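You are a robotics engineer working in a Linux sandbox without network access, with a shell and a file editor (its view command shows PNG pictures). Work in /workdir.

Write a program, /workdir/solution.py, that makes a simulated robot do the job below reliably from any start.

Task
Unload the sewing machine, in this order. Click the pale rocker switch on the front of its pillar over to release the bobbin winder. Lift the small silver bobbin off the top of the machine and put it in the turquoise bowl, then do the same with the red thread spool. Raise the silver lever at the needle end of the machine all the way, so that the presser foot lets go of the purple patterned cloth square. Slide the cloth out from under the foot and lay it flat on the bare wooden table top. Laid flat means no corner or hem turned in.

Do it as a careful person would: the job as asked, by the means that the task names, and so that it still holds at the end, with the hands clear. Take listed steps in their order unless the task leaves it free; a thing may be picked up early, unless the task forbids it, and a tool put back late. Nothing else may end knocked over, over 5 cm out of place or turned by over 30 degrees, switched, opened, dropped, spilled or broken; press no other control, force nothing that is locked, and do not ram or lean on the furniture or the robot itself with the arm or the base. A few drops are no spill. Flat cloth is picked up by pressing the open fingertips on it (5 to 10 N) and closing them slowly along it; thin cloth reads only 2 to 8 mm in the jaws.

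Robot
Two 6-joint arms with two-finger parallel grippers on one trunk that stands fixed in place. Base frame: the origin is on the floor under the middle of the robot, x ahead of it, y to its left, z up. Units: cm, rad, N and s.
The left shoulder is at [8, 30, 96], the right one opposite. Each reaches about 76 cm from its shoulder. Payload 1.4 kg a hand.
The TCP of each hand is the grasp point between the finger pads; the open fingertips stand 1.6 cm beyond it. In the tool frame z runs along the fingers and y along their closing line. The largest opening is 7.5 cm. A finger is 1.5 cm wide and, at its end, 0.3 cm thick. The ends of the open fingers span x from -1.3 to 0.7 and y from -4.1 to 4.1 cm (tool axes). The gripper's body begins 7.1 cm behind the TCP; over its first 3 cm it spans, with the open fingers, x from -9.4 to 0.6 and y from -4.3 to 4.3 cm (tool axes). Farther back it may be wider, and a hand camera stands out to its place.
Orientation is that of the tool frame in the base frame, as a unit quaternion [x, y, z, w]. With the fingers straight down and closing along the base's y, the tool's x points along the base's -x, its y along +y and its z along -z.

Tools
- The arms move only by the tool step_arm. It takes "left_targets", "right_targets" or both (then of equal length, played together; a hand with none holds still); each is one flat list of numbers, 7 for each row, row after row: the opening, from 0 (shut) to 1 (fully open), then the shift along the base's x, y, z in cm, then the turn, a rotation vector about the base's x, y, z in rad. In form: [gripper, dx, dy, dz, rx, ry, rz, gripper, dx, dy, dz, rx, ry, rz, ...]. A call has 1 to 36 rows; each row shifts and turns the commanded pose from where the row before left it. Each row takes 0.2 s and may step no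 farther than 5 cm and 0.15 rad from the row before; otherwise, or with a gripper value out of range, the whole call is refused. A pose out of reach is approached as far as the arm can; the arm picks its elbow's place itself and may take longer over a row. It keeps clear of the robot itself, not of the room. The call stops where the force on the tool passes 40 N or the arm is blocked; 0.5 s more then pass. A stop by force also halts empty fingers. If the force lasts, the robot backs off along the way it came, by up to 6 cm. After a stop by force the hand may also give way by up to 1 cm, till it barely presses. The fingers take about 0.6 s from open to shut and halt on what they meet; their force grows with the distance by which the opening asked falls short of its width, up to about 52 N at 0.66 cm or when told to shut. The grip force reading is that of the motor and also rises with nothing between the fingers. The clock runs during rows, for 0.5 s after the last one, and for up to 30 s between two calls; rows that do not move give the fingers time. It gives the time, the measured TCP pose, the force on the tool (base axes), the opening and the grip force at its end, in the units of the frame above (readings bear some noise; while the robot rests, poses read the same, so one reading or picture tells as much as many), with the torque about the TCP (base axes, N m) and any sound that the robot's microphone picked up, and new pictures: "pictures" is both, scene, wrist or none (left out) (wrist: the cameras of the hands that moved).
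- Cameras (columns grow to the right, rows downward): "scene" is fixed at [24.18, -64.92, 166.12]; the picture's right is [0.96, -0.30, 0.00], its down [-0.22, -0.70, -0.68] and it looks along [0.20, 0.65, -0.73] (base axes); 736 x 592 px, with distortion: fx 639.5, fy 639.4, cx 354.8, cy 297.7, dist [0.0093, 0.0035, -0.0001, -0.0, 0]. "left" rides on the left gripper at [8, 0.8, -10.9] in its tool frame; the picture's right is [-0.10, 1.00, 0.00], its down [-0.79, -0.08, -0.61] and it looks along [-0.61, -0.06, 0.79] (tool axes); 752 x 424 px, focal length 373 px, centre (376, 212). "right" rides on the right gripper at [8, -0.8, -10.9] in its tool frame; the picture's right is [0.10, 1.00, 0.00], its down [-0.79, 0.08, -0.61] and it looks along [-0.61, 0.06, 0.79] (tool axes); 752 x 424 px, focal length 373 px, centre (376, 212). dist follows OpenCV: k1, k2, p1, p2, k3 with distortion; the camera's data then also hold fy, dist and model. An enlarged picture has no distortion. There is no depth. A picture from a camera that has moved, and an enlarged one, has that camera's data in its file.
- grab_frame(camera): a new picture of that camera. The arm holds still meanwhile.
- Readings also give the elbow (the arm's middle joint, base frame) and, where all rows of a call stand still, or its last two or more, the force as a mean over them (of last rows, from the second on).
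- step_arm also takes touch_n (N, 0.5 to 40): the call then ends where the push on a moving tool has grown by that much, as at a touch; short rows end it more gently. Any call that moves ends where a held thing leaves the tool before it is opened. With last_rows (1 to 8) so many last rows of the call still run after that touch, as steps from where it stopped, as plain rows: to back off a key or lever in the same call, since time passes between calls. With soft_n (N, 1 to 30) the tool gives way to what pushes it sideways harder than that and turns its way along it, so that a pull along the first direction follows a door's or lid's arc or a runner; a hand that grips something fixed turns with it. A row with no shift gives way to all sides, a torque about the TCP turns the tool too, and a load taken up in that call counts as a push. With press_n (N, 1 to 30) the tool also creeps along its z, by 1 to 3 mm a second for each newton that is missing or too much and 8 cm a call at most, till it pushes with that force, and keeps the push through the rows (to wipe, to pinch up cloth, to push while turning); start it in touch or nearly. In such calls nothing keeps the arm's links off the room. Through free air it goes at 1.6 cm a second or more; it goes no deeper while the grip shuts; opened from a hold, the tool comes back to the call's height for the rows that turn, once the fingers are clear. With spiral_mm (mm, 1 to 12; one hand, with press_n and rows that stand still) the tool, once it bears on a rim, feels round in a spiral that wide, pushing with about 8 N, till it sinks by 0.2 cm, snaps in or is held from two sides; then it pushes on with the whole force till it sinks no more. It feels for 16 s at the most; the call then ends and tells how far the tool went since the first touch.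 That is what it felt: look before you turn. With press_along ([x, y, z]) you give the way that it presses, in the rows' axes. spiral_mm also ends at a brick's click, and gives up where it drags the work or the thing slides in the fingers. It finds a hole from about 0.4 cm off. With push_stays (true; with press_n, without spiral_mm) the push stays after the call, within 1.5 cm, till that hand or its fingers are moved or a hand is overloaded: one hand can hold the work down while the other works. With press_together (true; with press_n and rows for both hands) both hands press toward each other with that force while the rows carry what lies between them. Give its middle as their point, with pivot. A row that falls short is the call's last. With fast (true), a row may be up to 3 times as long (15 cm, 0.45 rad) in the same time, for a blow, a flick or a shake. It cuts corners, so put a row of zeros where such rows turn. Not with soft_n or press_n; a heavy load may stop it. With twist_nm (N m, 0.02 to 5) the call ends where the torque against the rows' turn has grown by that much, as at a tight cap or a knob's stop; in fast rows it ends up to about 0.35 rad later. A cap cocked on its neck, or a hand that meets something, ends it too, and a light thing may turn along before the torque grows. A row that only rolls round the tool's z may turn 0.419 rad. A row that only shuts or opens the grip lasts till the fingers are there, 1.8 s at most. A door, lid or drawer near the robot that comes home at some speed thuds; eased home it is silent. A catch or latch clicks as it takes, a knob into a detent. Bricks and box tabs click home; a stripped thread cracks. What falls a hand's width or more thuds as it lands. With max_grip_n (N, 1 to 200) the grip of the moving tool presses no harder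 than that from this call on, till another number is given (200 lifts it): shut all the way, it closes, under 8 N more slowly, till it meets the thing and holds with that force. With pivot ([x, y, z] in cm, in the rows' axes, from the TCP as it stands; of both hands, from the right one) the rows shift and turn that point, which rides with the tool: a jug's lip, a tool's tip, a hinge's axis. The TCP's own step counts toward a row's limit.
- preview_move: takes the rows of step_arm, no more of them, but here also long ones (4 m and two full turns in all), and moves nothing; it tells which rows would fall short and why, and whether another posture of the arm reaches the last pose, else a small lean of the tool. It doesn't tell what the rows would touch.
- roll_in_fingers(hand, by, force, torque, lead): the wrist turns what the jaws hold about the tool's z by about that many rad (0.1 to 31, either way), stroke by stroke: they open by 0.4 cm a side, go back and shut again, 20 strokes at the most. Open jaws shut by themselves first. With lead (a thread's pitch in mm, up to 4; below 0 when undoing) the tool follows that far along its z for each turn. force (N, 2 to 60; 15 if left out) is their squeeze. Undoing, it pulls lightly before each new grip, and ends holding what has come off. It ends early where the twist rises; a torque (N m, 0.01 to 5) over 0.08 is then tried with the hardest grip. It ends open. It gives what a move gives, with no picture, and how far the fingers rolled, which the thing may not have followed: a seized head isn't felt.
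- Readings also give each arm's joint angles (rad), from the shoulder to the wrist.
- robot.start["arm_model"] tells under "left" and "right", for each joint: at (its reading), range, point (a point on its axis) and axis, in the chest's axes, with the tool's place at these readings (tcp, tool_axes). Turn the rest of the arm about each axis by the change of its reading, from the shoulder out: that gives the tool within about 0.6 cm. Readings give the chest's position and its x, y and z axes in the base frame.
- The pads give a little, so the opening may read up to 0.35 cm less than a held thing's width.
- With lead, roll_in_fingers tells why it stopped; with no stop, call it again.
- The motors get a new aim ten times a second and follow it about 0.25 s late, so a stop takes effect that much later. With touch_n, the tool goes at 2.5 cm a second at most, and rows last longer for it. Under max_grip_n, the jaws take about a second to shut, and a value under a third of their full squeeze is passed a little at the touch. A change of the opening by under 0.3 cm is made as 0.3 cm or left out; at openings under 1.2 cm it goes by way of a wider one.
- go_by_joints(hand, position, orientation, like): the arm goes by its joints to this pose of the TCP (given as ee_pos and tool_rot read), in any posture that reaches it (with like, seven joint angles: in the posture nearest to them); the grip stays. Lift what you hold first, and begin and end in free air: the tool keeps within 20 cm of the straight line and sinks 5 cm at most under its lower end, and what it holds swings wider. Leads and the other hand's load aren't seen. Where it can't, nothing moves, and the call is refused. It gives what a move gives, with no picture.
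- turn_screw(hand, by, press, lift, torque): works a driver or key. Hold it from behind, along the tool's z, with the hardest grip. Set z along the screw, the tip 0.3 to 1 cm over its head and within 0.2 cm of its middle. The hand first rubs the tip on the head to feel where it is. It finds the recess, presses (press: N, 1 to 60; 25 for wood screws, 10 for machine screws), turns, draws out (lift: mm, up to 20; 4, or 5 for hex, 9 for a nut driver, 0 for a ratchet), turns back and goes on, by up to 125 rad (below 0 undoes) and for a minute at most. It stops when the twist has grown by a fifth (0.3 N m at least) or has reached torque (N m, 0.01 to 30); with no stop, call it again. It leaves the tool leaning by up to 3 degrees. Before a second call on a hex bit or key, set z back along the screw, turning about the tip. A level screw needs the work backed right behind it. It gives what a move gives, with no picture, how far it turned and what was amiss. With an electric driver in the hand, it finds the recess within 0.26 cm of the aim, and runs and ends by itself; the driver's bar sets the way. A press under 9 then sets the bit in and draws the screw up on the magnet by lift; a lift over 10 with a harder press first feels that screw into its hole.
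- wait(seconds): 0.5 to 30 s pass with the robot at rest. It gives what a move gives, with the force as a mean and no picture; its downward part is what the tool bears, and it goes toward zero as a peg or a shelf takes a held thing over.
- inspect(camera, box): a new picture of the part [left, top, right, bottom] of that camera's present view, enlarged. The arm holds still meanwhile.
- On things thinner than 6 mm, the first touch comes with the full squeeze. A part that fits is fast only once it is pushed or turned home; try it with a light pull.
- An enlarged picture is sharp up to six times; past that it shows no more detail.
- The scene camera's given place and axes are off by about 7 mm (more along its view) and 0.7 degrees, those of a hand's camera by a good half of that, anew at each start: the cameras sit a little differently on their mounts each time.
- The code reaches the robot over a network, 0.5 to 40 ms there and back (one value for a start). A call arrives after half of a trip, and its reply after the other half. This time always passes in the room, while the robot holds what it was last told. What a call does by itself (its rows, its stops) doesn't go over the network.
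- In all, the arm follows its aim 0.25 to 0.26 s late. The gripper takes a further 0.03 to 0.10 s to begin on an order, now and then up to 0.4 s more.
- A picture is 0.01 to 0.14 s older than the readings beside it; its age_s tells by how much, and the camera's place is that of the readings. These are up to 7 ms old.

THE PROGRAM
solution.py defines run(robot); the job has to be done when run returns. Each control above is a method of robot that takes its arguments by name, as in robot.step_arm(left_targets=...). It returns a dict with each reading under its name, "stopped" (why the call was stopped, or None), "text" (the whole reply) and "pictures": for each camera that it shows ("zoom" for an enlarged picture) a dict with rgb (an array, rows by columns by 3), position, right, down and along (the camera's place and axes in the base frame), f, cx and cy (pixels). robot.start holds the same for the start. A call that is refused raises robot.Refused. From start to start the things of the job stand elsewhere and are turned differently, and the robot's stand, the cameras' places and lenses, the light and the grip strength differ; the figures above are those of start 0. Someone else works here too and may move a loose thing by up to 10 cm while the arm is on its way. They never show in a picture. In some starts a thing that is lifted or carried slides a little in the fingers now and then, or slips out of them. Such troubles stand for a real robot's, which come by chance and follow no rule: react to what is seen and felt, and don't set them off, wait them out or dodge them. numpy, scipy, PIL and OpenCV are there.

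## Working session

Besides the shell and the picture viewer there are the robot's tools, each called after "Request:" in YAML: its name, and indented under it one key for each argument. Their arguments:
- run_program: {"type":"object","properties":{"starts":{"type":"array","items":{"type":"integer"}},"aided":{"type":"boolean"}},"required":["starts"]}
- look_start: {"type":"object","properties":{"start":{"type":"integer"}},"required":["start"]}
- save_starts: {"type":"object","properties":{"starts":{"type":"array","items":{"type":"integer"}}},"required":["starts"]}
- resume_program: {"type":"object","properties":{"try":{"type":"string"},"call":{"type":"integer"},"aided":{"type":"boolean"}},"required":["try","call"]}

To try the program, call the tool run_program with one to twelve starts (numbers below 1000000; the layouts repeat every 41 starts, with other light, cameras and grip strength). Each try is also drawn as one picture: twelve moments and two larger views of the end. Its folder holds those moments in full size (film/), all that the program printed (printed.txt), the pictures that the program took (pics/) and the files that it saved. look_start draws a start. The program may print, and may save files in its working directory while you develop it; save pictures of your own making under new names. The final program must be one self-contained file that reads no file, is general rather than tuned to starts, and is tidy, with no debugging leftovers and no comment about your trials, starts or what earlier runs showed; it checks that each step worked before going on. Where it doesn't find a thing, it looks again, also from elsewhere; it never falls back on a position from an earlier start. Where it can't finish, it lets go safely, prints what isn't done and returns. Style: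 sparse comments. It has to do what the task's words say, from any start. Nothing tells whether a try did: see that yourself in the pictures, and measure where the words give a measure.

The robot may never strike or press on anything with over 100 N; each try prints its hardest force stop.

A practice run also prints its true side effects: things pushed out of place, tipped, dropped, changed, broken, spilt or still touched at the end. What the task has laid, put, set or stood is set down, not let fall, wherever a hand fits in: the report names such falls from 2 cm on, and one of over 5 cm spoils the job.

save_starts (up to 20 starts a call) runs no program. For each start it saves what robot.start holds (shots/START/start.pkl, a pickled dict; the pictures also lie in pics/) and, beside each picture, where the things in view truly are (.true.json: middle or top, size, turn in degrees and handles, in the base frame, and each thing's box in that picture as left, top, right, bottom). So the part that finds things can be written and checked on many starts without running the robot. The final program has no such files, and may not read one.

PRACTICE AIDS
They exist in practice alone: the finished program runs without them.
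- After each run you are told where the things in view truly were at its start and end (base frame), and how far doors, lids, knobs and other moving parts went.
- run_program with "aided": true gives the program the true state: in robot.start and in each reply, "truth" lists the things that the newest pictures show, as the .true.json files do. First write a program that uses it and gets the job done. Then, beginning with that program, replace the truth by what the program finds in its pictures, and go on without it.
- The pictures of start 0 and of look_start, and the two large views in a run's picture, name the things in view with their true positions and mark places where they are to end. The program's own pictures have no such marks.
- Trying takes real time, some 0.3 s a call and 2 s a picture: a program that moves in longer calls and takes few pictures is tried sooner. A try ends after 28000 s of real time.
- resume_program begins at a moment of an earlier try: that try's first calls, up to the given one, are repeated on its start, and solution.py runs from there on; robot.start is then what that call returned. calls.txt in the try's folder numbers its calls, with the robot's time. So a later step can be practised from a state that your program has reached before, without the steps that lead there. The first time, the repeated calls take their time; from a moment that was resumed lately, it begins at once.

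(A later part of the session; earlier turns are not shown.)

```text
truly, at the end (base frame, cm): bobbin winder clutch middle [69.9, -15.0, 95.1], turned to 0.0 degrees (shut 0.0, open 16.0); bobbin middle [59.2, -23.6, 77.4], turned -85.0 degrees; turquoise bowl middle [57.3, -23.7, 78.5], turned -51.0 degrees; red thread spool middle [57.1, -23.7, 78.9], turned -132.0 degrees; presser foot lever middle [52.8, 9.7, 92.0], turned to 0.0 degrees (shut 0.0, open 50.0); unsewn pot holder middle [37.1, 13.5, 76.4], its own corners [[30.8, 20.0, 76.4], [30.5, 7.7, 76.3], [43.1, 7.0, 76.4], [43.3, 19.6, 76.3]], 100% lying open; mending table top [40.3, 21.9, 76.0], turned -45.0 degrees; iron heat dial middle [44.9, 35.7, 83.9], turned to 0.0 degrees (shut 0.0, open 270.0); iron middle [43.8, 36.8, 83.6], turned -45.0 degrees; iron cord middle [32.4, 59.9, 80.9]; creased tea towel middle [1.6, 47.9, 77.5], its own corners [[-20.4, 51.4, 77.5], [3.3, 27.7, 77.5], [21.7, 43.7, 77.5], [-2.0, 67.4, 77.5]], 100% lying open; table ironing board middle [1.4, 48.1, 76.7], turned -45.0 degrees; thread tension knob middle [52.8, 2.6, 94.5], turned to 0.0 degrees (shut 0.0, open 240.0)
truly, parts that move: bobbin winder clutch turns from 0 (shut) to 16 (open) degrees: 16 at the start, -0 to 16 on the way, 0 at the end; presser foot lever turns from 0 (shut) to 50 (open) degrees: 50 at the start, -0 to 50 on the way, 0 at the end; iron heat dial turns from 0 (shut) to 270 (open) degrees: 0 at the start, 0 to 0 on the way, 0 at the end; presser foot slides from 0 (shut) to 12 (open) mm: 12 at the start, 0 to 12 on the way, 0 at the end; thread tension knob turns from 0 (shut) to 240 (open) degrees: 0 at the start, 0 to 0 on the way, 0 at the end; stitch length knob turns from 0 (shut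) to 180 (open) degrees: 0 at the start, 0 to 0 on the way, 0 at the end; thread drawer slides from 0 (shut) to 328 (open) mm: 0 at the start, 0 to 0 on the way, 0 at the end; sewing machine flywheel turns from 0 (shut) to 360 (open) degrees: -0 at the start, -0 to -0 on the way, 0 at the end

start 529903: the program ran to its end; ended at 191 s after 126 calls; force stops 0; side effects: none; picture: runs/084_start529903/film.png
truly, at the start (base frame, cm): bobbin winder clutch middle [62.8, -15.0, 95.0], turned to 16.0 degrees (shut 0.0, open 16.0); bobbin middle [66.8, -13.1, 101.2], turned -135.0 degrees; turquoise bowl middle [44.1, -19.2, 78.5], turned -91.0 degrees; red thread spool middle [61.5, -7.8, 102.4], turned -135.0 degrees; presser foot lever middle [46.3, 9.1, 90.3], turned to 50.0 degrees (shut 0.0, open 50.0); unsewn pot holder middle [48.2, 3.2, 81.8], its own corners [[38.8, 3.6, 81.9], [47.7, -5.6, 81.8], [57.2, 2.8, 81.8], [48.4, 12.0, 81.8]], 100% lying open; mending table top [33.2, 21.9, 76.0], turned -45.0 degrees; iron heat dial middle [37.8, 35.7, 83.9], turned to 0.0 degrees (shut 0.0, open 270.0); iron middle [36.8, 36.8, 83.6], turned -45.0 degrees; blue thread spool middle [63.6, -35.4, 78.2], turned -135.0 degrees; stitch length knob middle [62.4, -15.4, 89.0], turned to 0.0 degrees (shut 0.0, open 180.0); iron cord middle [25.3, 59.9, 80.9]; presser foot middle [49.2, 5.4, 83.7], slid to 1.2 (shut 0.0, open 1.2); thread tension knob middle [45.7, 2.6, 94.5], turned to 0.0 degrees (shut 0.0, open 240.0); sewing machine middle [58.0, -4.2, 88.7], turned -45.0 degrees; sewing machine flywheel middle [70.4, -16.6, 96.5], turned to -0.0 degrees (shut 0.0, open 360.0)
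truly, at the end (base frame, cm): bobbin winder clutch middle [62.8, -15.0, 95.1], turned to 0.0 degrees (shut 0.0, open 16.0); bobbin middle [46.3, -18.8, 77.4], turned -81.0 degrees; turquoise bowl middle [44.5, -19.3, 78.5], turned -91.0 degrees; red thread spool middle [43.9, -19.6, 78.8], turned -128.0 degrees; presser foot lever middle [45.8, 9.7, 92.0], turned to 0.0 degrees (shut 0.0, open 50.0); unsewn pot holder middle [31.3, 14.8, 76.4], its own corners [[24.3, 20.4, 76.7], [25.6, 8.1, 76.3], [38.0, 8.9, 76.3], [36.7, 21.6, 76.3]], 100% lying open; mending table top [33.2, 21.9, 76.0], turned -45.0 degrees; iron heat dial middle [37.8, 35.7, 83.9], turned to 0.0 degrees (shut 0.0, open 270.0); iron middle [36.8, 36.8, 83.6], turned -45.0 degrees; iron cord middle [25.3, 59.9, 80.9]; thread tension knob middle [45.7, 2.6, 94.5], turned to 0.0 degrees (shut 0.0, open 240.0); presser foot middle [49.2, 5.4, 84.9], slid to 0.0 (shut 0.0, open 1.2)
truly, parts that move: bobbin winder clutch turns from 0 (shut) to 16 (open) degrees: 16 at the start, -0 to 16 on the way, 0 at the end; presser foot lever turns from 0 (shut) to 50 (open) degrees: 50 at the start, -0 to 50 on the way, 0 at the end; iron heat dial turns from 0 (shut) to 270 (open) degrees: 0 at the start, 0 to 0 on the way, 0 at the end; stitch length knob turns from 0 (shut) to 180 (open) degrees: 0 at the start, 0 to 0 on the way, 0 at the end; presser foot slides from 0 (shut) to 12 (open) mm: 12 at the start, 0 to 12 on the way, 0 at the end; thread tension knob turns from 0 (shut) to 240 (open) degrees: 0 at the start, 0 to 0 on the way, 0 at the end; sewing machine flywheel turns from 0 (shut) to 360 (open) degrees: -0 at the start, -0 to -0 on the way, 0 at the end; thread drawer slides from 0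 (shut) to 328 (open) mm: 0 at the start, 0 to 0 on the way, 0 at the end

start 584227: the program ran to its end; ended at 184 s after 130 calls; force stops 0; side effects: none; picture: runs/084_start584227/film.png
truly, at the start (base frame, cm): bobbin winder clutch middle [62.8, -15.0, 95.0], turned to 16.0 degrees (shut 0.0, open 16.0); bobbin middle [66.8, -13.1, 101.2], turned -135.0 degrees; turquoise bowl middle [44.5, -19.3, 78.5], turned -142.0 degrees; red thread spool middle [61.5, -7.8, 102.4], turned -135.0 degrees; presser foot lever middle [46.3, 9.1, 90.3], turned to 50.0 degrees (shut 0.0, open 50.0); unsewn pot holder middle [48.2, 3.2, 81.8], its own corners [[38.8, 3.6, 81.9], [47.7, -5.6, 81.8], [57.2, 2.8, 81.8], [48.4, 12.0, 81.8]], 100% lying open; mending table top [33.2, 21.9, 76.0], turned -45.0 degrees; iron heat dial middle [37.8, 35.7, 83.9], turned to 0.0 degrees (shut 0.0, open 270.0); iron middle [36.8, 36.8, 83.6], turned -45.0 degrees; blue thread spool middle [63.6, -35.4, 78.2], turned -135.0 degrees; stitch length knob middle [62.4, -15.4, 89.0], turned to 0.0 degrees (shut 0.0, open 180.0); presser foot middle [49.2, 5.4, 83.7], slid to 1.2 (shut 0.0, open 1.2); iron cord middle [25.3, 59.9, 80.9]; thread tension knob middle [45.7, 2.6, 94.5], turned to 0.0 degrees (shut 0.0, open 240.0); sewing machine middle [58.0, -4.2, 88.7], turned -45.0 degrees; sewing machine flywheel middle [70.4, -16.6, 96.5], turned to -0.0 degrees (shut 0.0, open 360.0)
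truly, at the end (base frame, cm): bobbin winder clutch middle [62.8, -15.0, 95.1], turned to 0.0 degrees (shut 0.0, open 16.0); bobbin middle [46.4, -18.6, 77.4], turned -72.0 degrees; turquoise bowl middle [44.6, -19.2, 78.5], turned -142.0 degrees; red thread spool middle [44.2, -19.5, 78.8], turned -125.0 degrees; presser foot lever middle [45.8, 9.7, 92.0], turned to 0.0 degrees (shut 0.0, open 50.0); unsewn pot holder middle [30.7, 15.3, 76.4], its own corners [[23.6, 20.8, 76.5], [25.1, 8.6, 76.3], [37.4, 9.5, 76.3], [36.0, 22.1, 76.3]], 100% lying open; mending table top [33.2, 21.9, 76.0], turned -45.0 degrees; iron heat dial middle [37.8, 35.7, 83.9], turned to 0.0 degrees (shut 0.0, open 270.0); iron middle [36.8, 36.8, 83.6], turned -45.0 degrees; iron cord middle [25.3, 59.9, 80.9]; thread tension knob middle [45.7, 2.6, 94.5], turned to 0.0 degrees (shut 0.0, open 240.0); presser foot middle [49.2, 5.4, 84.9], slid to 0.0 (shut 0.0, open 1.2)
truly, parts that move: bobbin winder clutch turns from 0 (shut) to 16 (open) degrees: 16 at the start, -0 to 16 on the way, 0 at the end; presser foot lever turns from 0 (shut) to 50 (open) degrees: 50 at the start, -0 to 50 on the way, 0 at the end; iron heat dial turns from 0 (shut) to 270 (open) degrees: 0 at the start, 0 to 0 on the way, 0 at the end; stitch length knob turns from 0 (shut) to 180 (open) degrees: 0 at the start, 0 to 0 on the way, 0 at the end; presser foot slides from 0 (shut) to 12 (open) mm: 12 at the start, 0 to 12 on the way, 0 at the end; thread tension knob turns from 0 (shut) to 240 (open) degrees: 0 at the start, 0 to 0 on the way, 0 at the end; sewing machine flywheel turns from 0 (shut) to 360 (open) degrees: -0 at the start, -0 to -0 on the way, -0 at the end; thread drawer slides from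 0 (shut) to 328 (open) mm: 0 at the start, 0 to 0 on the way, 0 at the end

start 647351: the program ran to its end; ended at 198 s after 138 calls; force stops 0; side effects: none; picture: runs/084_start647351/film.png
truly, at the start (base frame, cm): bobbin winder clutch middle [69.9, -15.0, 95.0], turned to 16.0 degrees (shut 0.0, open 16.0); bobbin middle [73.9, -13.1, 101.2], turned -135.0 degrees; turquoise bowl middle [61.0, -29.3, 78.5], turned 166.0 degrees; red thread spool middle [68.6, -7.8, 102.4], turned -135.0 degrees; presser foot lever middle [53.4, 9.1, 90.3], turned to 50.0 degrees (shut 0.0, open 50.0); unsewn pot holder middle [55.2, 3.2, 81.8], its own corners [[45.9, 3.6, 81.9], [54.7, -5.6, 81.8], [64.3, 2.8, 81.8], [55.5, 12.0, 81.8]], 100% lying open; mending table top [40.3, 21.9, 76.0], turned -45.0 degrees; iron heat dial middle [44.9, 35.7, 83.9], turned to 0.0 degrees (shut 0.0, open 270.0); iron middle [43.8, 36.8, 83.6], turned -45.0 degrees; presser foot middle [56.3, 5.4, 83.7], slid to 1.2 (shut 0.0, open 1.2); thread tension knob middle [52.8, 2.6, 94.5], turned to 0.0 degrees (shut 0.0, open 240.0); blue thread spool middle [70.7, -35.4, 78.2], turned -135.0 degrees; stitch length knob middle [69.4, -15.4, 89.0], turned to 0.0 degrees (shut 0.0, open 180.0); sewing machine middle [65.1, -4.2, 88.7], turned -45.0 degrees; thread drawer middle [69.6, -23.8, 62.8], slid to 0.0 (shut 0.0, open 32.8); sewing machine flywheel middle [77.4, -16.6, 96.5], turned to -0.0 degrees (shut 0.0, open 360.0)
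truly, at the end (base frame, cm): bobbin winder clutch middle [69.9, -15.0, 95.1], turned to 0.0 degrees (shut 0.0, open 16.0); bobbin middle [63.1, -29.3, 77.4], turned -90.0 degrees; turquoise bowl middle [61.2, -29.3, 78.5], turned 166.0 degrees; red thread spool middle [60.7, -29.5, 78.8], turned -135.0 degrees; presser foot lever middle [52.8, 9.7, 92.0], turned to 0.0 degrees (shut 0.0, open 50.0); unsewn pot holder middle [38.7, 15.2, 76.4], its own corners [[31.3, 20.1, 76.5], [33.7, 8.0, 76.3], [46.0, 10.2, 76.4], [43.6, 22.2, 76.3]], 100% lying open; mending table top [40.3, 21.9, 76.0], turned -45.0 degrees; iron heat dial middle [44.9, 35.7, 83.9], turned to 0.0 degrees (shut 0.0, open 270.0); iron middle [43.8, 36.8, 83.6], turned -45.0 degrees; iron cord middle [32.4, 59.9, 80.9]; table ironing board middle [1.4, 48.1, 76.7], turned -45.0 degrees; thread tension knob middle [52.8, 2.6, 94.5], turned to 0.0 degrees (shut 0.0, open 240.0)
truly, parts that move: bobbin winder clutch turns from 0 (shut) to 16 (open) degrees: 16 at the start, -0 to 16 on the way, 0 at the end; presser foot lever turns from 0 (shut) to 50 (open) degrees: 50 at the start, -0 to 50 on the way, 0 at the end; iron heat dial turns from 0 (shut) to 270 (open) degrees: 0 at the start, 0 to 0 on the way, 0 at the end; presser foot slides from 0 (shut) to 12 (open) mm: 12 at the start, -0 to 12 on the way, 0 at the end; thread tension knob turns from 0 (shut) to 240 (open) degrees: 0 at the start, 0 to 0 on the way, 0 at the end; stitch length knob turns from 0 (shut) to 180 (open) degrees: 0 at the start, 0 to 0 on the way, 0 at the end; thread drawer slides from 0 (shut) to 328 (open) mm: 0 at the start, 0 to 0 on the way, 0 at the end; sewing machine flywheel turns from 0 (shut) to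 360 (open) degrees: -0 at the start, -0 to -0 on the way, -0 at the end

start 702139: the program ran to its end; ended at 183 s after 130 calls; force stops 0; side effects: none; picture: runs/084_start702139/film.png
truly, at the start (base frame, cm): bobbin winder clutch middle [69.9, -15.0, 95.0], turned to 16.0 degrees (shut 0.0, open 16.0); bobbin middle [73.9, -13.1, 101.2], turned -135.0 degrees; turquoise bowl middle [61.0, -27.9, 78.5], turned 105.0 degrees; red thread spool middle [68.6, -7.8, 102.4], turned -135.0 degrees; presser foot lever middle [53.4, 9.1, 90.3], turned to 50.0 degrees (shut 0.0, open 50.0); unsewn pot holder middle [55.2, 3.2, 81.8], its own corners [[45.9, 3.6, 81.9], [54.7, -5.6, 81.8], [64.3, 2.8, 81.8], [55.5, 12.0, 81.8]], 100% lying open; mending table top [40.3, 21.9, 76.0], turned -45.0 degrees; iron heat dial middle [44.9, 35.7, 83.9], turned to 0.0 degrees (shut 0.0, open 270.0); iron middle [43.8, 36.8, 83.6], turned -45.0 degrees; presser foot middle [56.3, 5.4, 83.7], slid to 1.2 (shut 0.0, open 1.2); thread tension knob middle [52.8, 2.6, 94.5], turned to 0.0 degrees (shut 0.0, open 240.0); iron cord middle [32.4, 59.9, 80.9]; stitch length knob middle [69.4, -15.4, 89.0], turned to 0.0 degrees (shut 0.0, open 180.0); blue thread spool middle [70.7, -35.4, 78.2], turned -135.0 degrees; sewing machine middle [65.1, -4.2, 88.7], turned -45.0 degrees; iron plug middle [34.5, 67.0, 99.0], turned -45.0 degrees
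truly, at the end (base frame, cm): bobbin winder clutch middle [69.9, -15.0, 95.1], turned to 0.0 degrees (shut 0.0, open 16.0); bobbin middle [63.1, -27.7, 77.4], turned -85.0 degrees; turquoise bowl middle [61.2, -27.8, 78.5], turned 105.0 degrees; red thread spool middle [60.6, -27.9, 78.8], turned -134.0 degrees; presser foot lever middle [52.8, 9.7, 92.0], turned to 0.0 degrees (shut 0.0, open 50.0); unsewn pot holder middle [38.7, 15.5, 76.4], its own corners [[31.1, 20.2, 76.7], [33.8, 8.2, 76.3], [46.1, 10.5, 76.3], [43.3, 22.9, 76.3]], 100% lying open; mending table top [40.3, 21.9, 76.0], turned -45.0 degrees; iron heat dial middle [44.9, 35.7, 83.9], turned to 0.0 degrees (shut 0.0, open 270.0); iron middle [43.8, 36.8, 83.6], turned -45.0 degrees; iron plug middle [34.5, 67.0, 99.0], turned -45.0 degrees; iron cord middle [32.4, 59.9, 80.9]; creased tea towel middle [1.6, 47.9, 77.5], its own corners [[-20.4, 51.4, 77.5], [3.3, 27.7, 77.5], [21.7, 43.7, 77.5], [-2.0, 67.4, 77.5]], 100% lying open; table ironing board middle [1.4, 48.1, 76.7], turned -45.0 degrees; thread tension knob middle [52.8, 2.6, 94.5], turned to 0.0 degrees (shut 0.0, open 240.0)
truly, parts that move: bobbin winder clutch turns from 0 (shut) to 16 (open) degrees: 16 at the start, -0 to 16 on the way, 0 at the end; presser foot lever turns from 0 (shut) to 50 (open) degrees: 50 at the start, -0 to 50 on the way, 0 at the end; iron heat dial turns from 0 (shut) to 270 (open) degrees: 0 at the start, 0 to 0 on the way, 0 at the end; presser foot slides from 0 (shut) to 12 (open) mm: 12 at the start, 0 to 12 on the way, 0 at the end; thread tension knob turns from 0 (shut) to 240 (open) degrees: 0 at the start, 0 to 0 on the way, 0 at the end; stitch length knob turns from 0 (shut) to 180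 (open) degrees: 0 at the start, 0 to 0 on the way, 0 at the end; sewing machine flywheel turns from 0 (shut) to 360 (open) degrees: -0 at the start, -0 to -0 on the way, 0 at the end; sewing machine crank turns from 0 (shut) to 360 (open) degrees: -0 at the start, -0 to -0 on the way, 0 at the end

start 768457: the program ran to its end; ended at 174 s after 123 calls; force stops 0; side effects: none; picture: runs/084_start768457/film.png
truly, at the start (base frame, cm): bobbin winder clutch middle [69.9, -15.0, 95.0], turned to 16.0 degrees (shut 0.0, open 16.0); bobbin middle [73.9, -13.1, 101.2], turned -135.0 degrees; turquoise bowl middle [49.9, -19.6, 78.5], turned -127.0 degrees; red thread spool middle [68.6, -7.8, 102.4], turned -135.0 degrees; presser foot lever middle [53.4, 9.1, 90.3], turned to 50.0 degrees (shut 0.0, open 50.0); unsewn pot holder middle [55.2, 3.2, 81.8], its own corners [[45.9, 3.6, 81.9], [54.7, -5.6, 81.8], [64.3, 2.8, 81.8], [55.5, 12.0, 81.8]], 100% lying open; mending table top [40.3, 21.9, 76.0], turned -45.0 degrees; iron heat dial middle [44.9, 35.7, 83.9], turned to 0.0 degrees (shut 0.0, open 270.0); iron middle [43.8, 36.8, 83.6], turned -45.0 degrees; presser foot middle [56.3, 5.4, 83.7], slid to 1.2 (shut 0.0, open 1.2); thread tension knob middle [52.8, 2.6, 94.5], turned to 0.0 degrees (shut 0.0, open 240.0); blue thread spool middle [70.7, -35.4, 78.2], turned -135.0 degrees; stitch length knob middle [69.4, -15.4, 89.0], turned to 0.0 degrees (shut 0.0, open 180.0); sewing machine middle [65.1, -4.2, 88.7], turned -45.0 degrees; thread drawer middle [69.6, -23.8, 62.8], slid to 0.0 (shut 0.0, open 32.8); sewing machine flywheel middle [77.4, -16.6, 96.5], turned to -0.0 degrees (shut 0.0, open 360.0)
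truly, at the end (base frame, cm): bobbin winder clutch middle [69.9, -15.0, 95.1], turned to 0.0 degrees (shut 0.0, open 16.0); bobbin middle [51.7, -19.1, 77.4], turned -75.0 degrees; turquoise bowl middle [49.9, -19.6, 78.5], turned -127.0 degrees; red thread spool middle [49.7, -19.5, 78.9], turned -138.0 degrees; presser foot lever middle [52.8, 9.7, 92.0], turned to 0.0 degrees (shut 0.0, open 50.0); unsewn pot holder middle [37.7, 14.7, 76.4], its own corners [[29.7, 18.3, 76.5], [34.1, 6.6, 76.3], [45.8, 11.3, 76.3], [41.1, 22.7, 76.3]], 100% lying open; mending table top [40.3, 21.9, 76.0], turned -45.0 degrees; iron heat dial middle [44.9, 35.7, 83.9], turned to 0.0 degrees (shut 0.0, open 270.0); iron middle [43.8, 36.8, 83.6], turned -45.0 degrees; iron cord middle [32.4, 59.9, 80.9]; creased tea towel middle [1.6, 47.9, 77.5], its own corners [[-20.4, 51.4, 77.5], [3.3, 27.7, 77.5], [21.7, 43.7, 77.5], [-2.0, 67.4, 77.5]], 100% lying open; table ironing board middle [1.4, 48.1, 76.7], turned -45.0 degrees; thread tension knob middle [52.8, 2.6, 94.5], turned to 0.0 degrees (shut 0.0, open 240.0)
truly, parts that move: bobbin winder clutch turns from 0 (shut) to 16 (open) degrees: 16 at the start, -0 to 16 on the way, 0 at the end; presser foot lever turns from 0 (shut) to 50 (open) degrees: 50 at the start, -0 to 50 on the way, 0 at the end; iron heat dial turns from 0 (shut) to 270 (open) degrees: 0 at the start, 0 to 0 on the way, 0 at the end; presser foot slides from 0 (shut) to 12 (open) mm: 12 at the start, 0 to 12 on the way, 0 at the end; thread tension knob turns from 0 (shut) to 240 (open) degrees: 0 at the start, 0 to 0 on the way, 0 at the end; stitch length knob turns from 0 (shut) to 180 (open) degrees: 0 at the start, 0 to 0 on the way, 0 at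 the end; thread drawer slides from 0 (shut) to 328 (open) mm: 0 at the start, 0 to 0 on the way, 0 at the end; sewing machine flywheel turns from 0 (shut) to 360 (open) degrees: -0 at the start, -0 to -0 on the way, -0 at the end

start 836093: the program ran to its end; ended at 184 s after 128 calls; force stops 0; side effects: none; picture: runs/084_start836093/film.png
truly, at the start (base frame, cm): bobbin winder clutch middle [62.8, -15.0, 95.0], turned to 16.0 degrees (shut 0.0, open 16.0); bobbin middle [66.8, -13.1, 101.2], turned -135.0 degrees; turquoise bowl middle [47.7, -21.1, 78.5], turned 29.0 degrees; red thread spool middle [61.5, -7.8, 102.4], turned -135.0 degrees; presser foot lever middle [46.3, 9.1, 90.3], turned to 50.0 degrees (shut 0.0, open 50.0); unsewn pot holder middle [48.2, 3.2, 81.8], its own corners [[38.8, 3.6, 81.9], [47.7, -5.6, 81.8], [57.2, 2.8, 81.8], [48.4, 12.0, 81.8]], 100% lying open; mending table top [33.2, 21.9, 76.0], turned -45.0 degrees; iron heat dial middle [37.8, 35.7, 83.9], turned to 0.0 degrees (shut 0.0, open 270.0); iron middle [36.8, 36.8, 83.6], turned -45.0 degrees; blue thread spool middle [63.6, -35.4, 78.2], turned -135.0 degrees; stitch length knob middle [62.4, -15.4, 89.0], turned to 0.0 degrees (shut 0.0, open 180.0); iron cord middle [25.3, 59.9, 80.9]; presser foot middle [49.2, 5.4, 83.7], slid to 1.2 (shut 0.0, open 1.2); thread tension knob middle [45.7, 2.6, 94.5], turned to 0.0 degrees (shut 0.0, open 240.0); sewing machine middle [58.0, -4.2, 88.7], turned -45.0 degrees; sewing machine flywheel middle [70.4, -16.6, 96.5], turned to -0.0 degrees (shut 0.0, open 360.0)
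truly, at the end (base frame, cm): bobbin winder clutch middle [62.8, -15.0, 95.1], turned to 0.0 degrees (shut 0.0, open 16.0); bobbin middle [49.9, -20.5, 77.4], turned -79.0 degrees; turquoise bowl middle [48.0, -21.0, 78.5], turned 28.0 degrees; red thread spool middle [47.6, -21.5, 78.8], turned -119.0 degrees; presser foot lever middle [45.8, 9.7, 92.0], turned to 0.0 degrees (shut 0.0, open 50.0); unsewn pot holder middle [31.7, 16.1, 76.4], its own corners [[24.2, 21.5, 77.0], [26.3, 9.5, 76.3], [38.8, 10.5, 76.3], [36.4, 23.0, 76.3]], 100% lying open; mending table top [33.2, 21.9, 76.0], turned -45.0 degrees; iron heat dial middle [37.8, 35.7, 83.9], turned to 0.0 degrees (shut 0.0, open 270.0); iron middle [36.8, 36.8, 83.6], turned -45.0 degrees; iron cord middle [25.3, 59.9, 80.9]; thread tension knob middle [45.7, 2.6, 94.5], turned to 0.0 degrees (shut 0.0, open 240.0); presser foot middle [49.2, 5.4, 84.9], slid to 0.0 (shut 0.0, open 1.2)
truly, parts that move: bobbin winder clutch turns from 0 (shut) to 16 (open) degrees: 16 at the start, -0 to 16 on the way, 0 at the end; presser foot lever turns from 0 (shut) to 50 (open) degrees: 50 at the start, -0 to 50 on the way, 0 at the end; iron heat dial turns from 0 (shut) to 270 (open) degrees: 0 at the start, 0 to 0 on the way, 0 at the end; stitch length knob turns from 0 (shut) to 180 (open) degrees: 0 at the start, 0 to 0 on the way, 0 at the end; presser foot slides from 0 (shut) to 12 (open) mm: 12 at the start, 0 to 12 on the way, 0 at the end; thread tension knob turns from 0 (shut) to 240 (open) degrees: 0 at the start, 0 to 0 on the way, 0 at the end; sewing machine flywheel turns from 0 (shut) to 360 (open) degrees: -0 at the start, -0 to -0 on the way, -0 at the end; thread drawer slides from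 0 (shut) to 328 (open) mm: 0 at the start, 0 to 0 on the way, 0 at the end

start 914771: the program ran to its end; ended at 189 s after 126 calls; force stops 0; side effects: none; picture: runs/084_start914771/film.png
truly, at the start (base frame, cm): bobbin winder clutch middle [69.9, -15.0, 95.0], turned to 16.0 degrees (shut 0.0, open 16.0); bobbin middle [73.9, -13.1, 101.2], turned -135.0 degrees; turquoise bowl middle [57.1, -23.5, 78.5], turned -48.0 degrees; red thread spool middle [68.6, -7.8, 102.4], turned -135.0 degrees; presser foot lever middle [53.4, 9.1, 90.3], turned to 50.0 degrees (shut 0.0, open 50.0); unsewn pot holder middle [55.2, 3.2, 81.8], its own corners [[45.9, 3.6, 81.9], [54.7, -5.6, 81.8], [64.3, 2.8, 81.8], [55.5, 12.0, 81.8]], 100% lying open; mending table top [40.3, 21.9, 76.0], turned -45.0 degrees; iron heat dial middle [44.9, 35.7, 83.9], turned to 0.0 degrees (shut 0.0, open 270.0); iron middle [43.8, 36.8, 83.6], turned -45.0 degrees; presser foot middle [56.3, 5.4, 83.7], slid to 1.2 (shut 0.0, open 1.2); thread tension knob middle [52.8, 2.6, 94.5], turned to 0.0 degrees (shut 0.0, open 240.0); iron cord middle [32.4, 59.9, 80.9]; blue thread spool middle [70.7, -35.4, 78.2], turned -135.0 degrees; stitch length knob middle [69.4, -15.4, 89.0], turned to 0.0 degrees (shut 0.0, open 180.0); sewing machine middle [65.1, -4.2, 88.7], turned -45.0 degrees; iron plug middle [34.5, 67.0, 99.0], turned -45.0 degrees
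truly, at the end (base frame, cm): bobbin winder clutch middle [69.9, -15.0, 95.1], turned to 0.0 degrees (shut 0.0, open 16.0); bobbin middle [59.2, -23.3, 77.4], turned -84.0 degrees; turquoise bowl middle [57.3, -23.6, 78.5], turned -50.0 degrees; red thread spool middle [57.1, -23.6, 78.9], turned -143.0 degrees; presser foot lever middle [52.8, 9.7, 92.0], turned to 0.0 degrees (shut 0.0, open 50.0); unsewn pot holder middle [38.5, 15.9, 76.4], its own corners [[30.9, 20.6, 76.7], [33.7, 8.6, 76.3], [46.0, 11.1, 76.3], [43.2, 23.2, 76.3]], 100% lying open; mending table top [40.3, 21.9, 76.0], turned -45.0 degrees; iron heat dial middle [44.9, 35.7, 83.9], turned to 0.0 degrees (shut 0.0, open 270.0); iron middle [43.8, 36.8, 83.6], turned -45.0 degrees; iron plug middle [34.5, 67.0, 99.0], turned -45.0 degrees; iron cord middle [32.4, 59.9, 80.9]; creased tea towel middle [1.6, 47.9, 77.5], its own corners [[-20.4, 51.4, 77.5], [3.3, 27.7, 77.5], [21.7, 43.7, 77.5], [-2.0, 67.4, 77.5]], 100% lying open; table ironing board middle [1.4, 48.1, 76.7], turned -45.0 degrees; thread tension knob middle [52.8, 2.6, 94.5], turned to 0.0 degrees (shut 0.0, open 240.0)
truly, parts that move: bobbin winder clutch turns from 0 (shut) to 16 (open) degrees: 16 at the start, -0 to 16 on the way, 0 at the end; presser foot lever turns from 0 (shut) to 50 (open) degrees: 50 at the start, -0 to 50 on the way, 0 at the end; iron heat dial turns from 0 (shut) to 270 (open) degrees: 0 at the start, 0 to 0 on the way, 0 at the end; presser foot slides from 0 (shut) to 12 (open) mm: 12 at the start, 0 to 12 on the way, 0 at the end; thread tension knob turns from 0 (shut) to 240 (open) degrees: 0 at the start, 0 to 0 on the way, 0 at the end; stitch length knob turns from 0 (shut) to 180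 (open) degrees: 0 at the start, 0 to 0 on the way, 0 at the end; sewing machine flywheel turns from 0 (shut) to 360 (open) degrees: -0 at the start, -0 to -0 on the way, 0 at the end; sewing machine crank turns from 0 (shut) to 360 (open) degrees: -0 at the start, -0 to -0 on the way, 0 at the end

start 972263: the program ran to its end; ended at 193 s after 128 calls; force stops 0; side effects: none; picture: runs/084_start972263/film.png
truly, at the start (base frame, cm): bobbin winder clutch middle [48.8, -50.0, 95.0], turned to 16.0 degrees (shut 0.0, open 16.0); bobbin middle [53.0, -51.5, 101.2], turned -180.0 degrees; turquoise bowl middle [32.2, -49.4, 78.5], turned -97.0 degrees; red thread spool middle [53.0, -44.0, 102.4], turned -180.0 degrees; presser foot lever middle [54.2, -21.3, 90.3], turned to 50.0 degrees (shut 0.0, open 50.0); unsewn pot holder middle [51.4, -26.8, 81.8], its own corners [[45.0, -19.9, 81.9], [44.7, -32.7, 81.8], [57.4, -33.5, 81.8], [57.7, -20.7, 81.8]], 100% lying open; mending table top [54.0, -3.0, 76.0], turned -90.0 degrees; creased tea towel middle [45.0, 42.7, 77.5], its own corners [[32.0, 60.8, 77.5], [32.0, 27.2, 77.5], [56.2, 25.5, 77.5], [56.3, 59.1, 77.5]], 100% lying open; table ironing board middle [45.0, 43.0, 76.7], turned -90.0 degrees; blue thread spool middle [35.0, -65.0, 78.2], turned -180.0 degrees; stitch length knob middle [48.2, -50.0, 89.0], turned to 0.0 degrees (shut 0.0, open 180.0); thread drawer middle [42.4, -56.0, 62.8], slid to 0.0 (shut 0.0, open 32.8); iron cord middle [75.2, 29.4, 80.9]; sewing machine flywheel middle [53.0, -56.5, 96.5], turned to -0.0 degrees (shut 0.0, open 360.0); iron heat dial middle [67.0, 3.5, 83.9], turned to 0.0 degrees (shut 0.0, open 270.0); iron middle [67.0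, 5.0, 83.6], turned -90.0 degrees
truly, at the end (base frame, cm): bobbin winder clutch middle [48.8, -50.0, 95.1], turned to 0.0 degrees (shut 0.0, open 16.0); bobbin middle [33.8, -50.8, 77.4], turned -126.0 degrees; turquoise bowl middle [32.2, -49.6, 78.5], turned -97.0 degrees; red thread spool middle [31.5, -49.6, 78.8], turned -173.0 degrees; presser foot lever middle [54.2, -20.5, 92.0], turned to 0.0 degrees (shut 0.0, open 50.0); unsewn pot holder middle [47.3, -6.7, 76.4], its own corners [[45.0, 2.0, 76.8], [38.8, -9.0, 76.3], [49.6, -15.4, 76.3], [55.7, -4.3, 76.3]], 100% lying open; mending table top [54.0, -3.0, 76.0], turned -90.0 degrees; stitch length knob middle [48.2, -50.0, 89.0], turned to 0.0 degrees (shut 0.0, open 180.0); sewing machine flywheel middle [53.0, -56.5, 96.5], turned to 0.0 degrees (shut 0.0, open 360.0); blue thread spool middle [35.0, -65.0, 78.2], turned -180.0 degrees; sewing machine crank middle [53.0, -63.0, 91.2], turned to 0.0 degrees (shut 0.0, open 360.0); table ironing board middle [45.0, 43.0, 76.7], turned -90.0 degrees; thread tension knob middle [49.2, -25.5, 94.5], turned to 0.0 degrees (shut 0.0, open 240.0); sewing machine middle [53.0, -39.0, 88.7], turned -90.0 degrees; presser foot middle [53.6, -26.0, 84.9], slid to 0.0 (shut 0.0, open 1.2)
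truly, parts that move: bobbin winder clutch turns from 0 (shut) to 16 (open) degrees: 16 at the start, 0 to 16 on the way, 0 at the end; presser foot lever turns from 0 (shut) to 50 (open) degrees: 50 at the start, -0 to 50 on the way, 0 at the end; stitch length knob turns from 0 (shut) to 180 (open) degrees: 0 at the start, 0 to 0 on the way, 0 at the end; thread drawer slides from 0 (shut) to 328 (open) mm: 0 at the start, 0 to 0 on the way, 0 at the end; sewing machine flywheel turns from 0 (shut) to 360 (open) degrees: -0 at the start, -0 to -0 on the way, 0 at the end; iron heat dial turns from 0 (shut) to 270 (open) degrees: 0 at the start, 0 to 0 on the way, 0 at the end; thread tension knob turns from 0 (shut) to 240 (open) degrees: 0 at the start, 0 to 0 on the way, 0 at the end; presser foot slides from 0 (shut) to 12 (open) mm: 12 at the start, -0 to 12 on the way, 0 at the end
```

```bash
cd /workdir; md5sum solution.py dev/final_e.py; wc -c runs/084_*/printed.txt | tail -1; cd dev; python3 t61.py 084; cd ..; python3 - <<'E'
import cv2,numpy as np,glob
fs=sorted(glob.glob('runs/084_start436711/pics/*_left.png'))[5:]
ims=[]
for f in fs:
    im=cv2.imread(f); im=(255*(im/255.)**0.8).astype(np.uint8); im=cv2.resize(im,(400,226))[::-1,::-1].copy()
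    cv2.putText(im,f[-12:-4],(5,20),0,0.6,(0,255,255),2); ims.append(im)
while len(ims)%4: ims.append(ims[0]*0)
cv2.imwrite('view/b.png',np.concatenate([np.concatenate(ims[i:i+4],1) for i in range(0,len(ims),4)]))
L=[l.split() for l in open('runs/084_start436711/calls.txt')]
t=[float(l[1]) for l in L]
print(' '.join('g' if l[3]!='step_arm' else '%.1f'%(b-a) for l,a,b in list(zip(L[1:],t,t[1:]))[100:]))
E
```

```text
23f009e940c2e03a20aba1fb94b1e490  solution.py
23f009e940c2e03a20aba1fb94b1e490  dev/final_e.py
0 total
272843 q0.66 quad 0.926 bulge 1.116 [12.4 11.8 12.7 12.4] gap to machine 3.6
318029 q0.66 quad 0.917 bulge 1.121 [12.  12.4 12.  12.7] gap to machine 3.4
436711 q0.65 quad 0.931 bulge 1.102 [12.5 11.7 13.  12.2] gap to machine 2.5
529903 q0.60 quad 0.941 bulge 1.104 [12.2 12.3 12.6 12.6] gap to machine 2.5
584227 q0.77 quad 0.931 bulge 1.094 [12.5 12.3 12.1 12.5] gap to machine 3.4
647351 q0.63 quad 0.917 bulge 1.127 [12.3 12.  12.7 12. ] gap to machine 2.9
702139 q0.62 quad 0.915 bulge 1.100 [12.3 11.8 12.6 12.3] gap to machine 3.1
768457 q0.66 quad 0.899 bulge 1.111 [12.  12.5 11.9 12.2] gap to machine 3.8
836093 q0.68 quad 0.935 bulge 1.096 [12.4 12.1 12.7 12.5] gap to machine 3.1
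914771 q0.62 quad 0.909 bulge 1.107 [12.1 12.3 11.8 12.7] gap to machine 3.5
95317 q0.61 quad 0.905 bulge 1.098 [12.1 11.9 12.6 12.1] gap to machine 3.2
972263 q0.64 quad 0.948 bulge 1.107 [12.4 12.2 12.8 12.4] gap to machine 2.7
3.0 1.1 g 1.5 g 2.1 g 2.8 g 1.4 1.2 g 1.1 1.8 9.7 1.7 2.6 2.1 2.1 2.1 1.8 3.5 1.7 1.1 3.1 2.0 g 2.0 5.4 g 1.6 g 1.2 g 1.2 1.7 5.7 1.7 2.5 3.0 3.9 1.7 3.9 1.7 1.2 5.3 1.9 g 2.1 5.3 g 1.6 1.1 g 1.2 1.7 5.0 1.7 2.5 3.7 4.1 1.8 3.7 1.7 1.1 5.3 2.0 g 2.8
```

View /workdir/view/a.png

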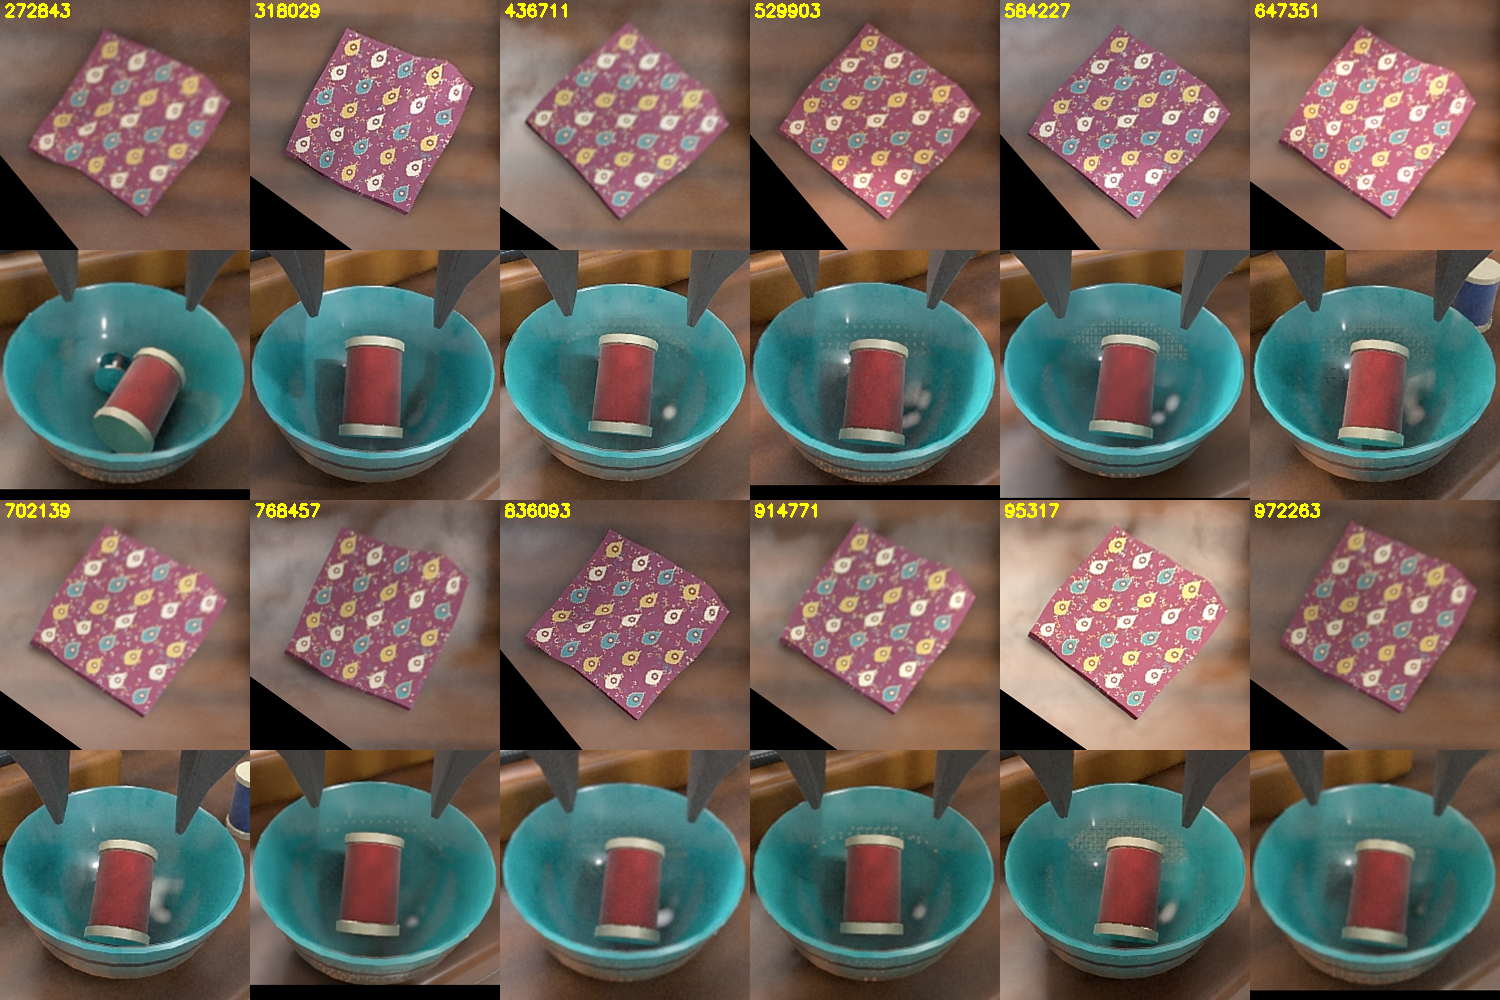

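View /workdir/view/b.png

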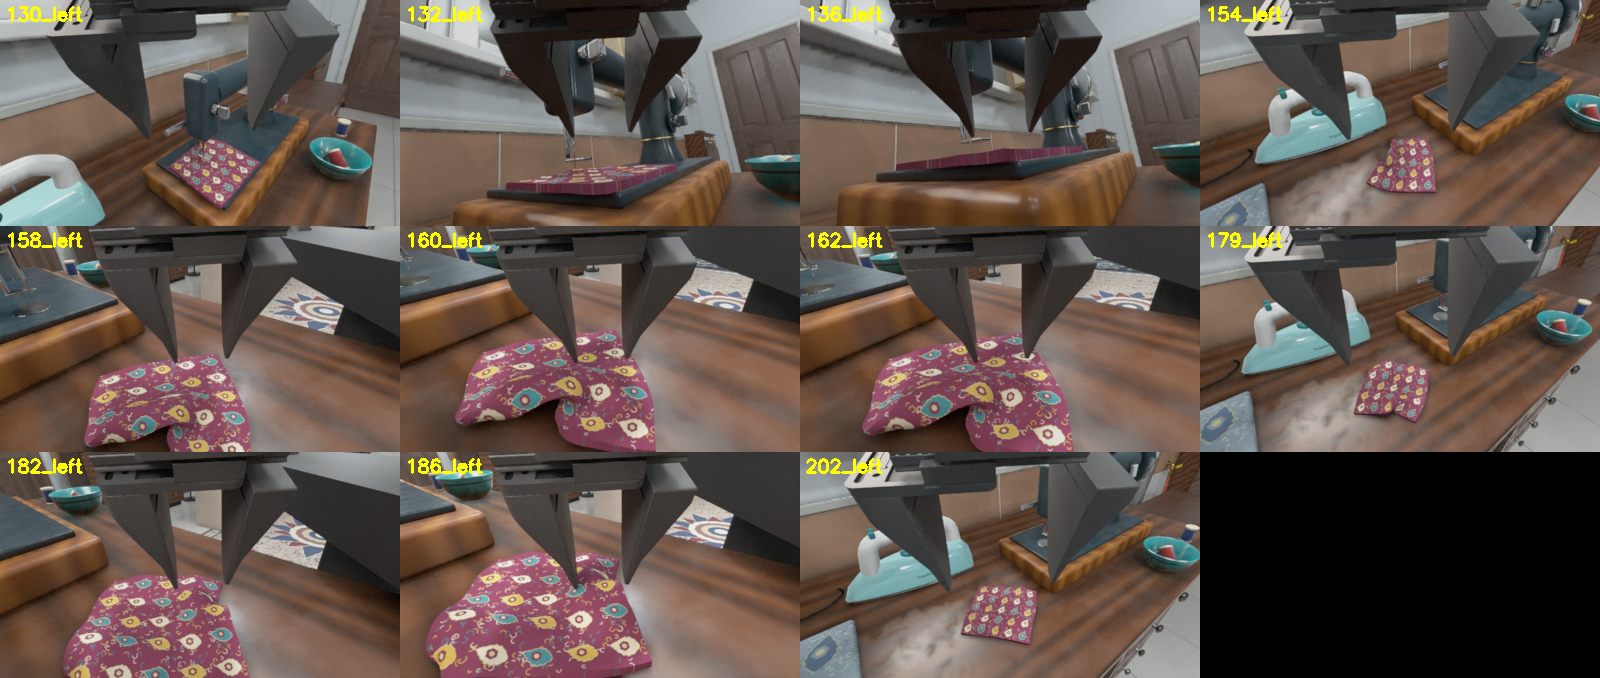

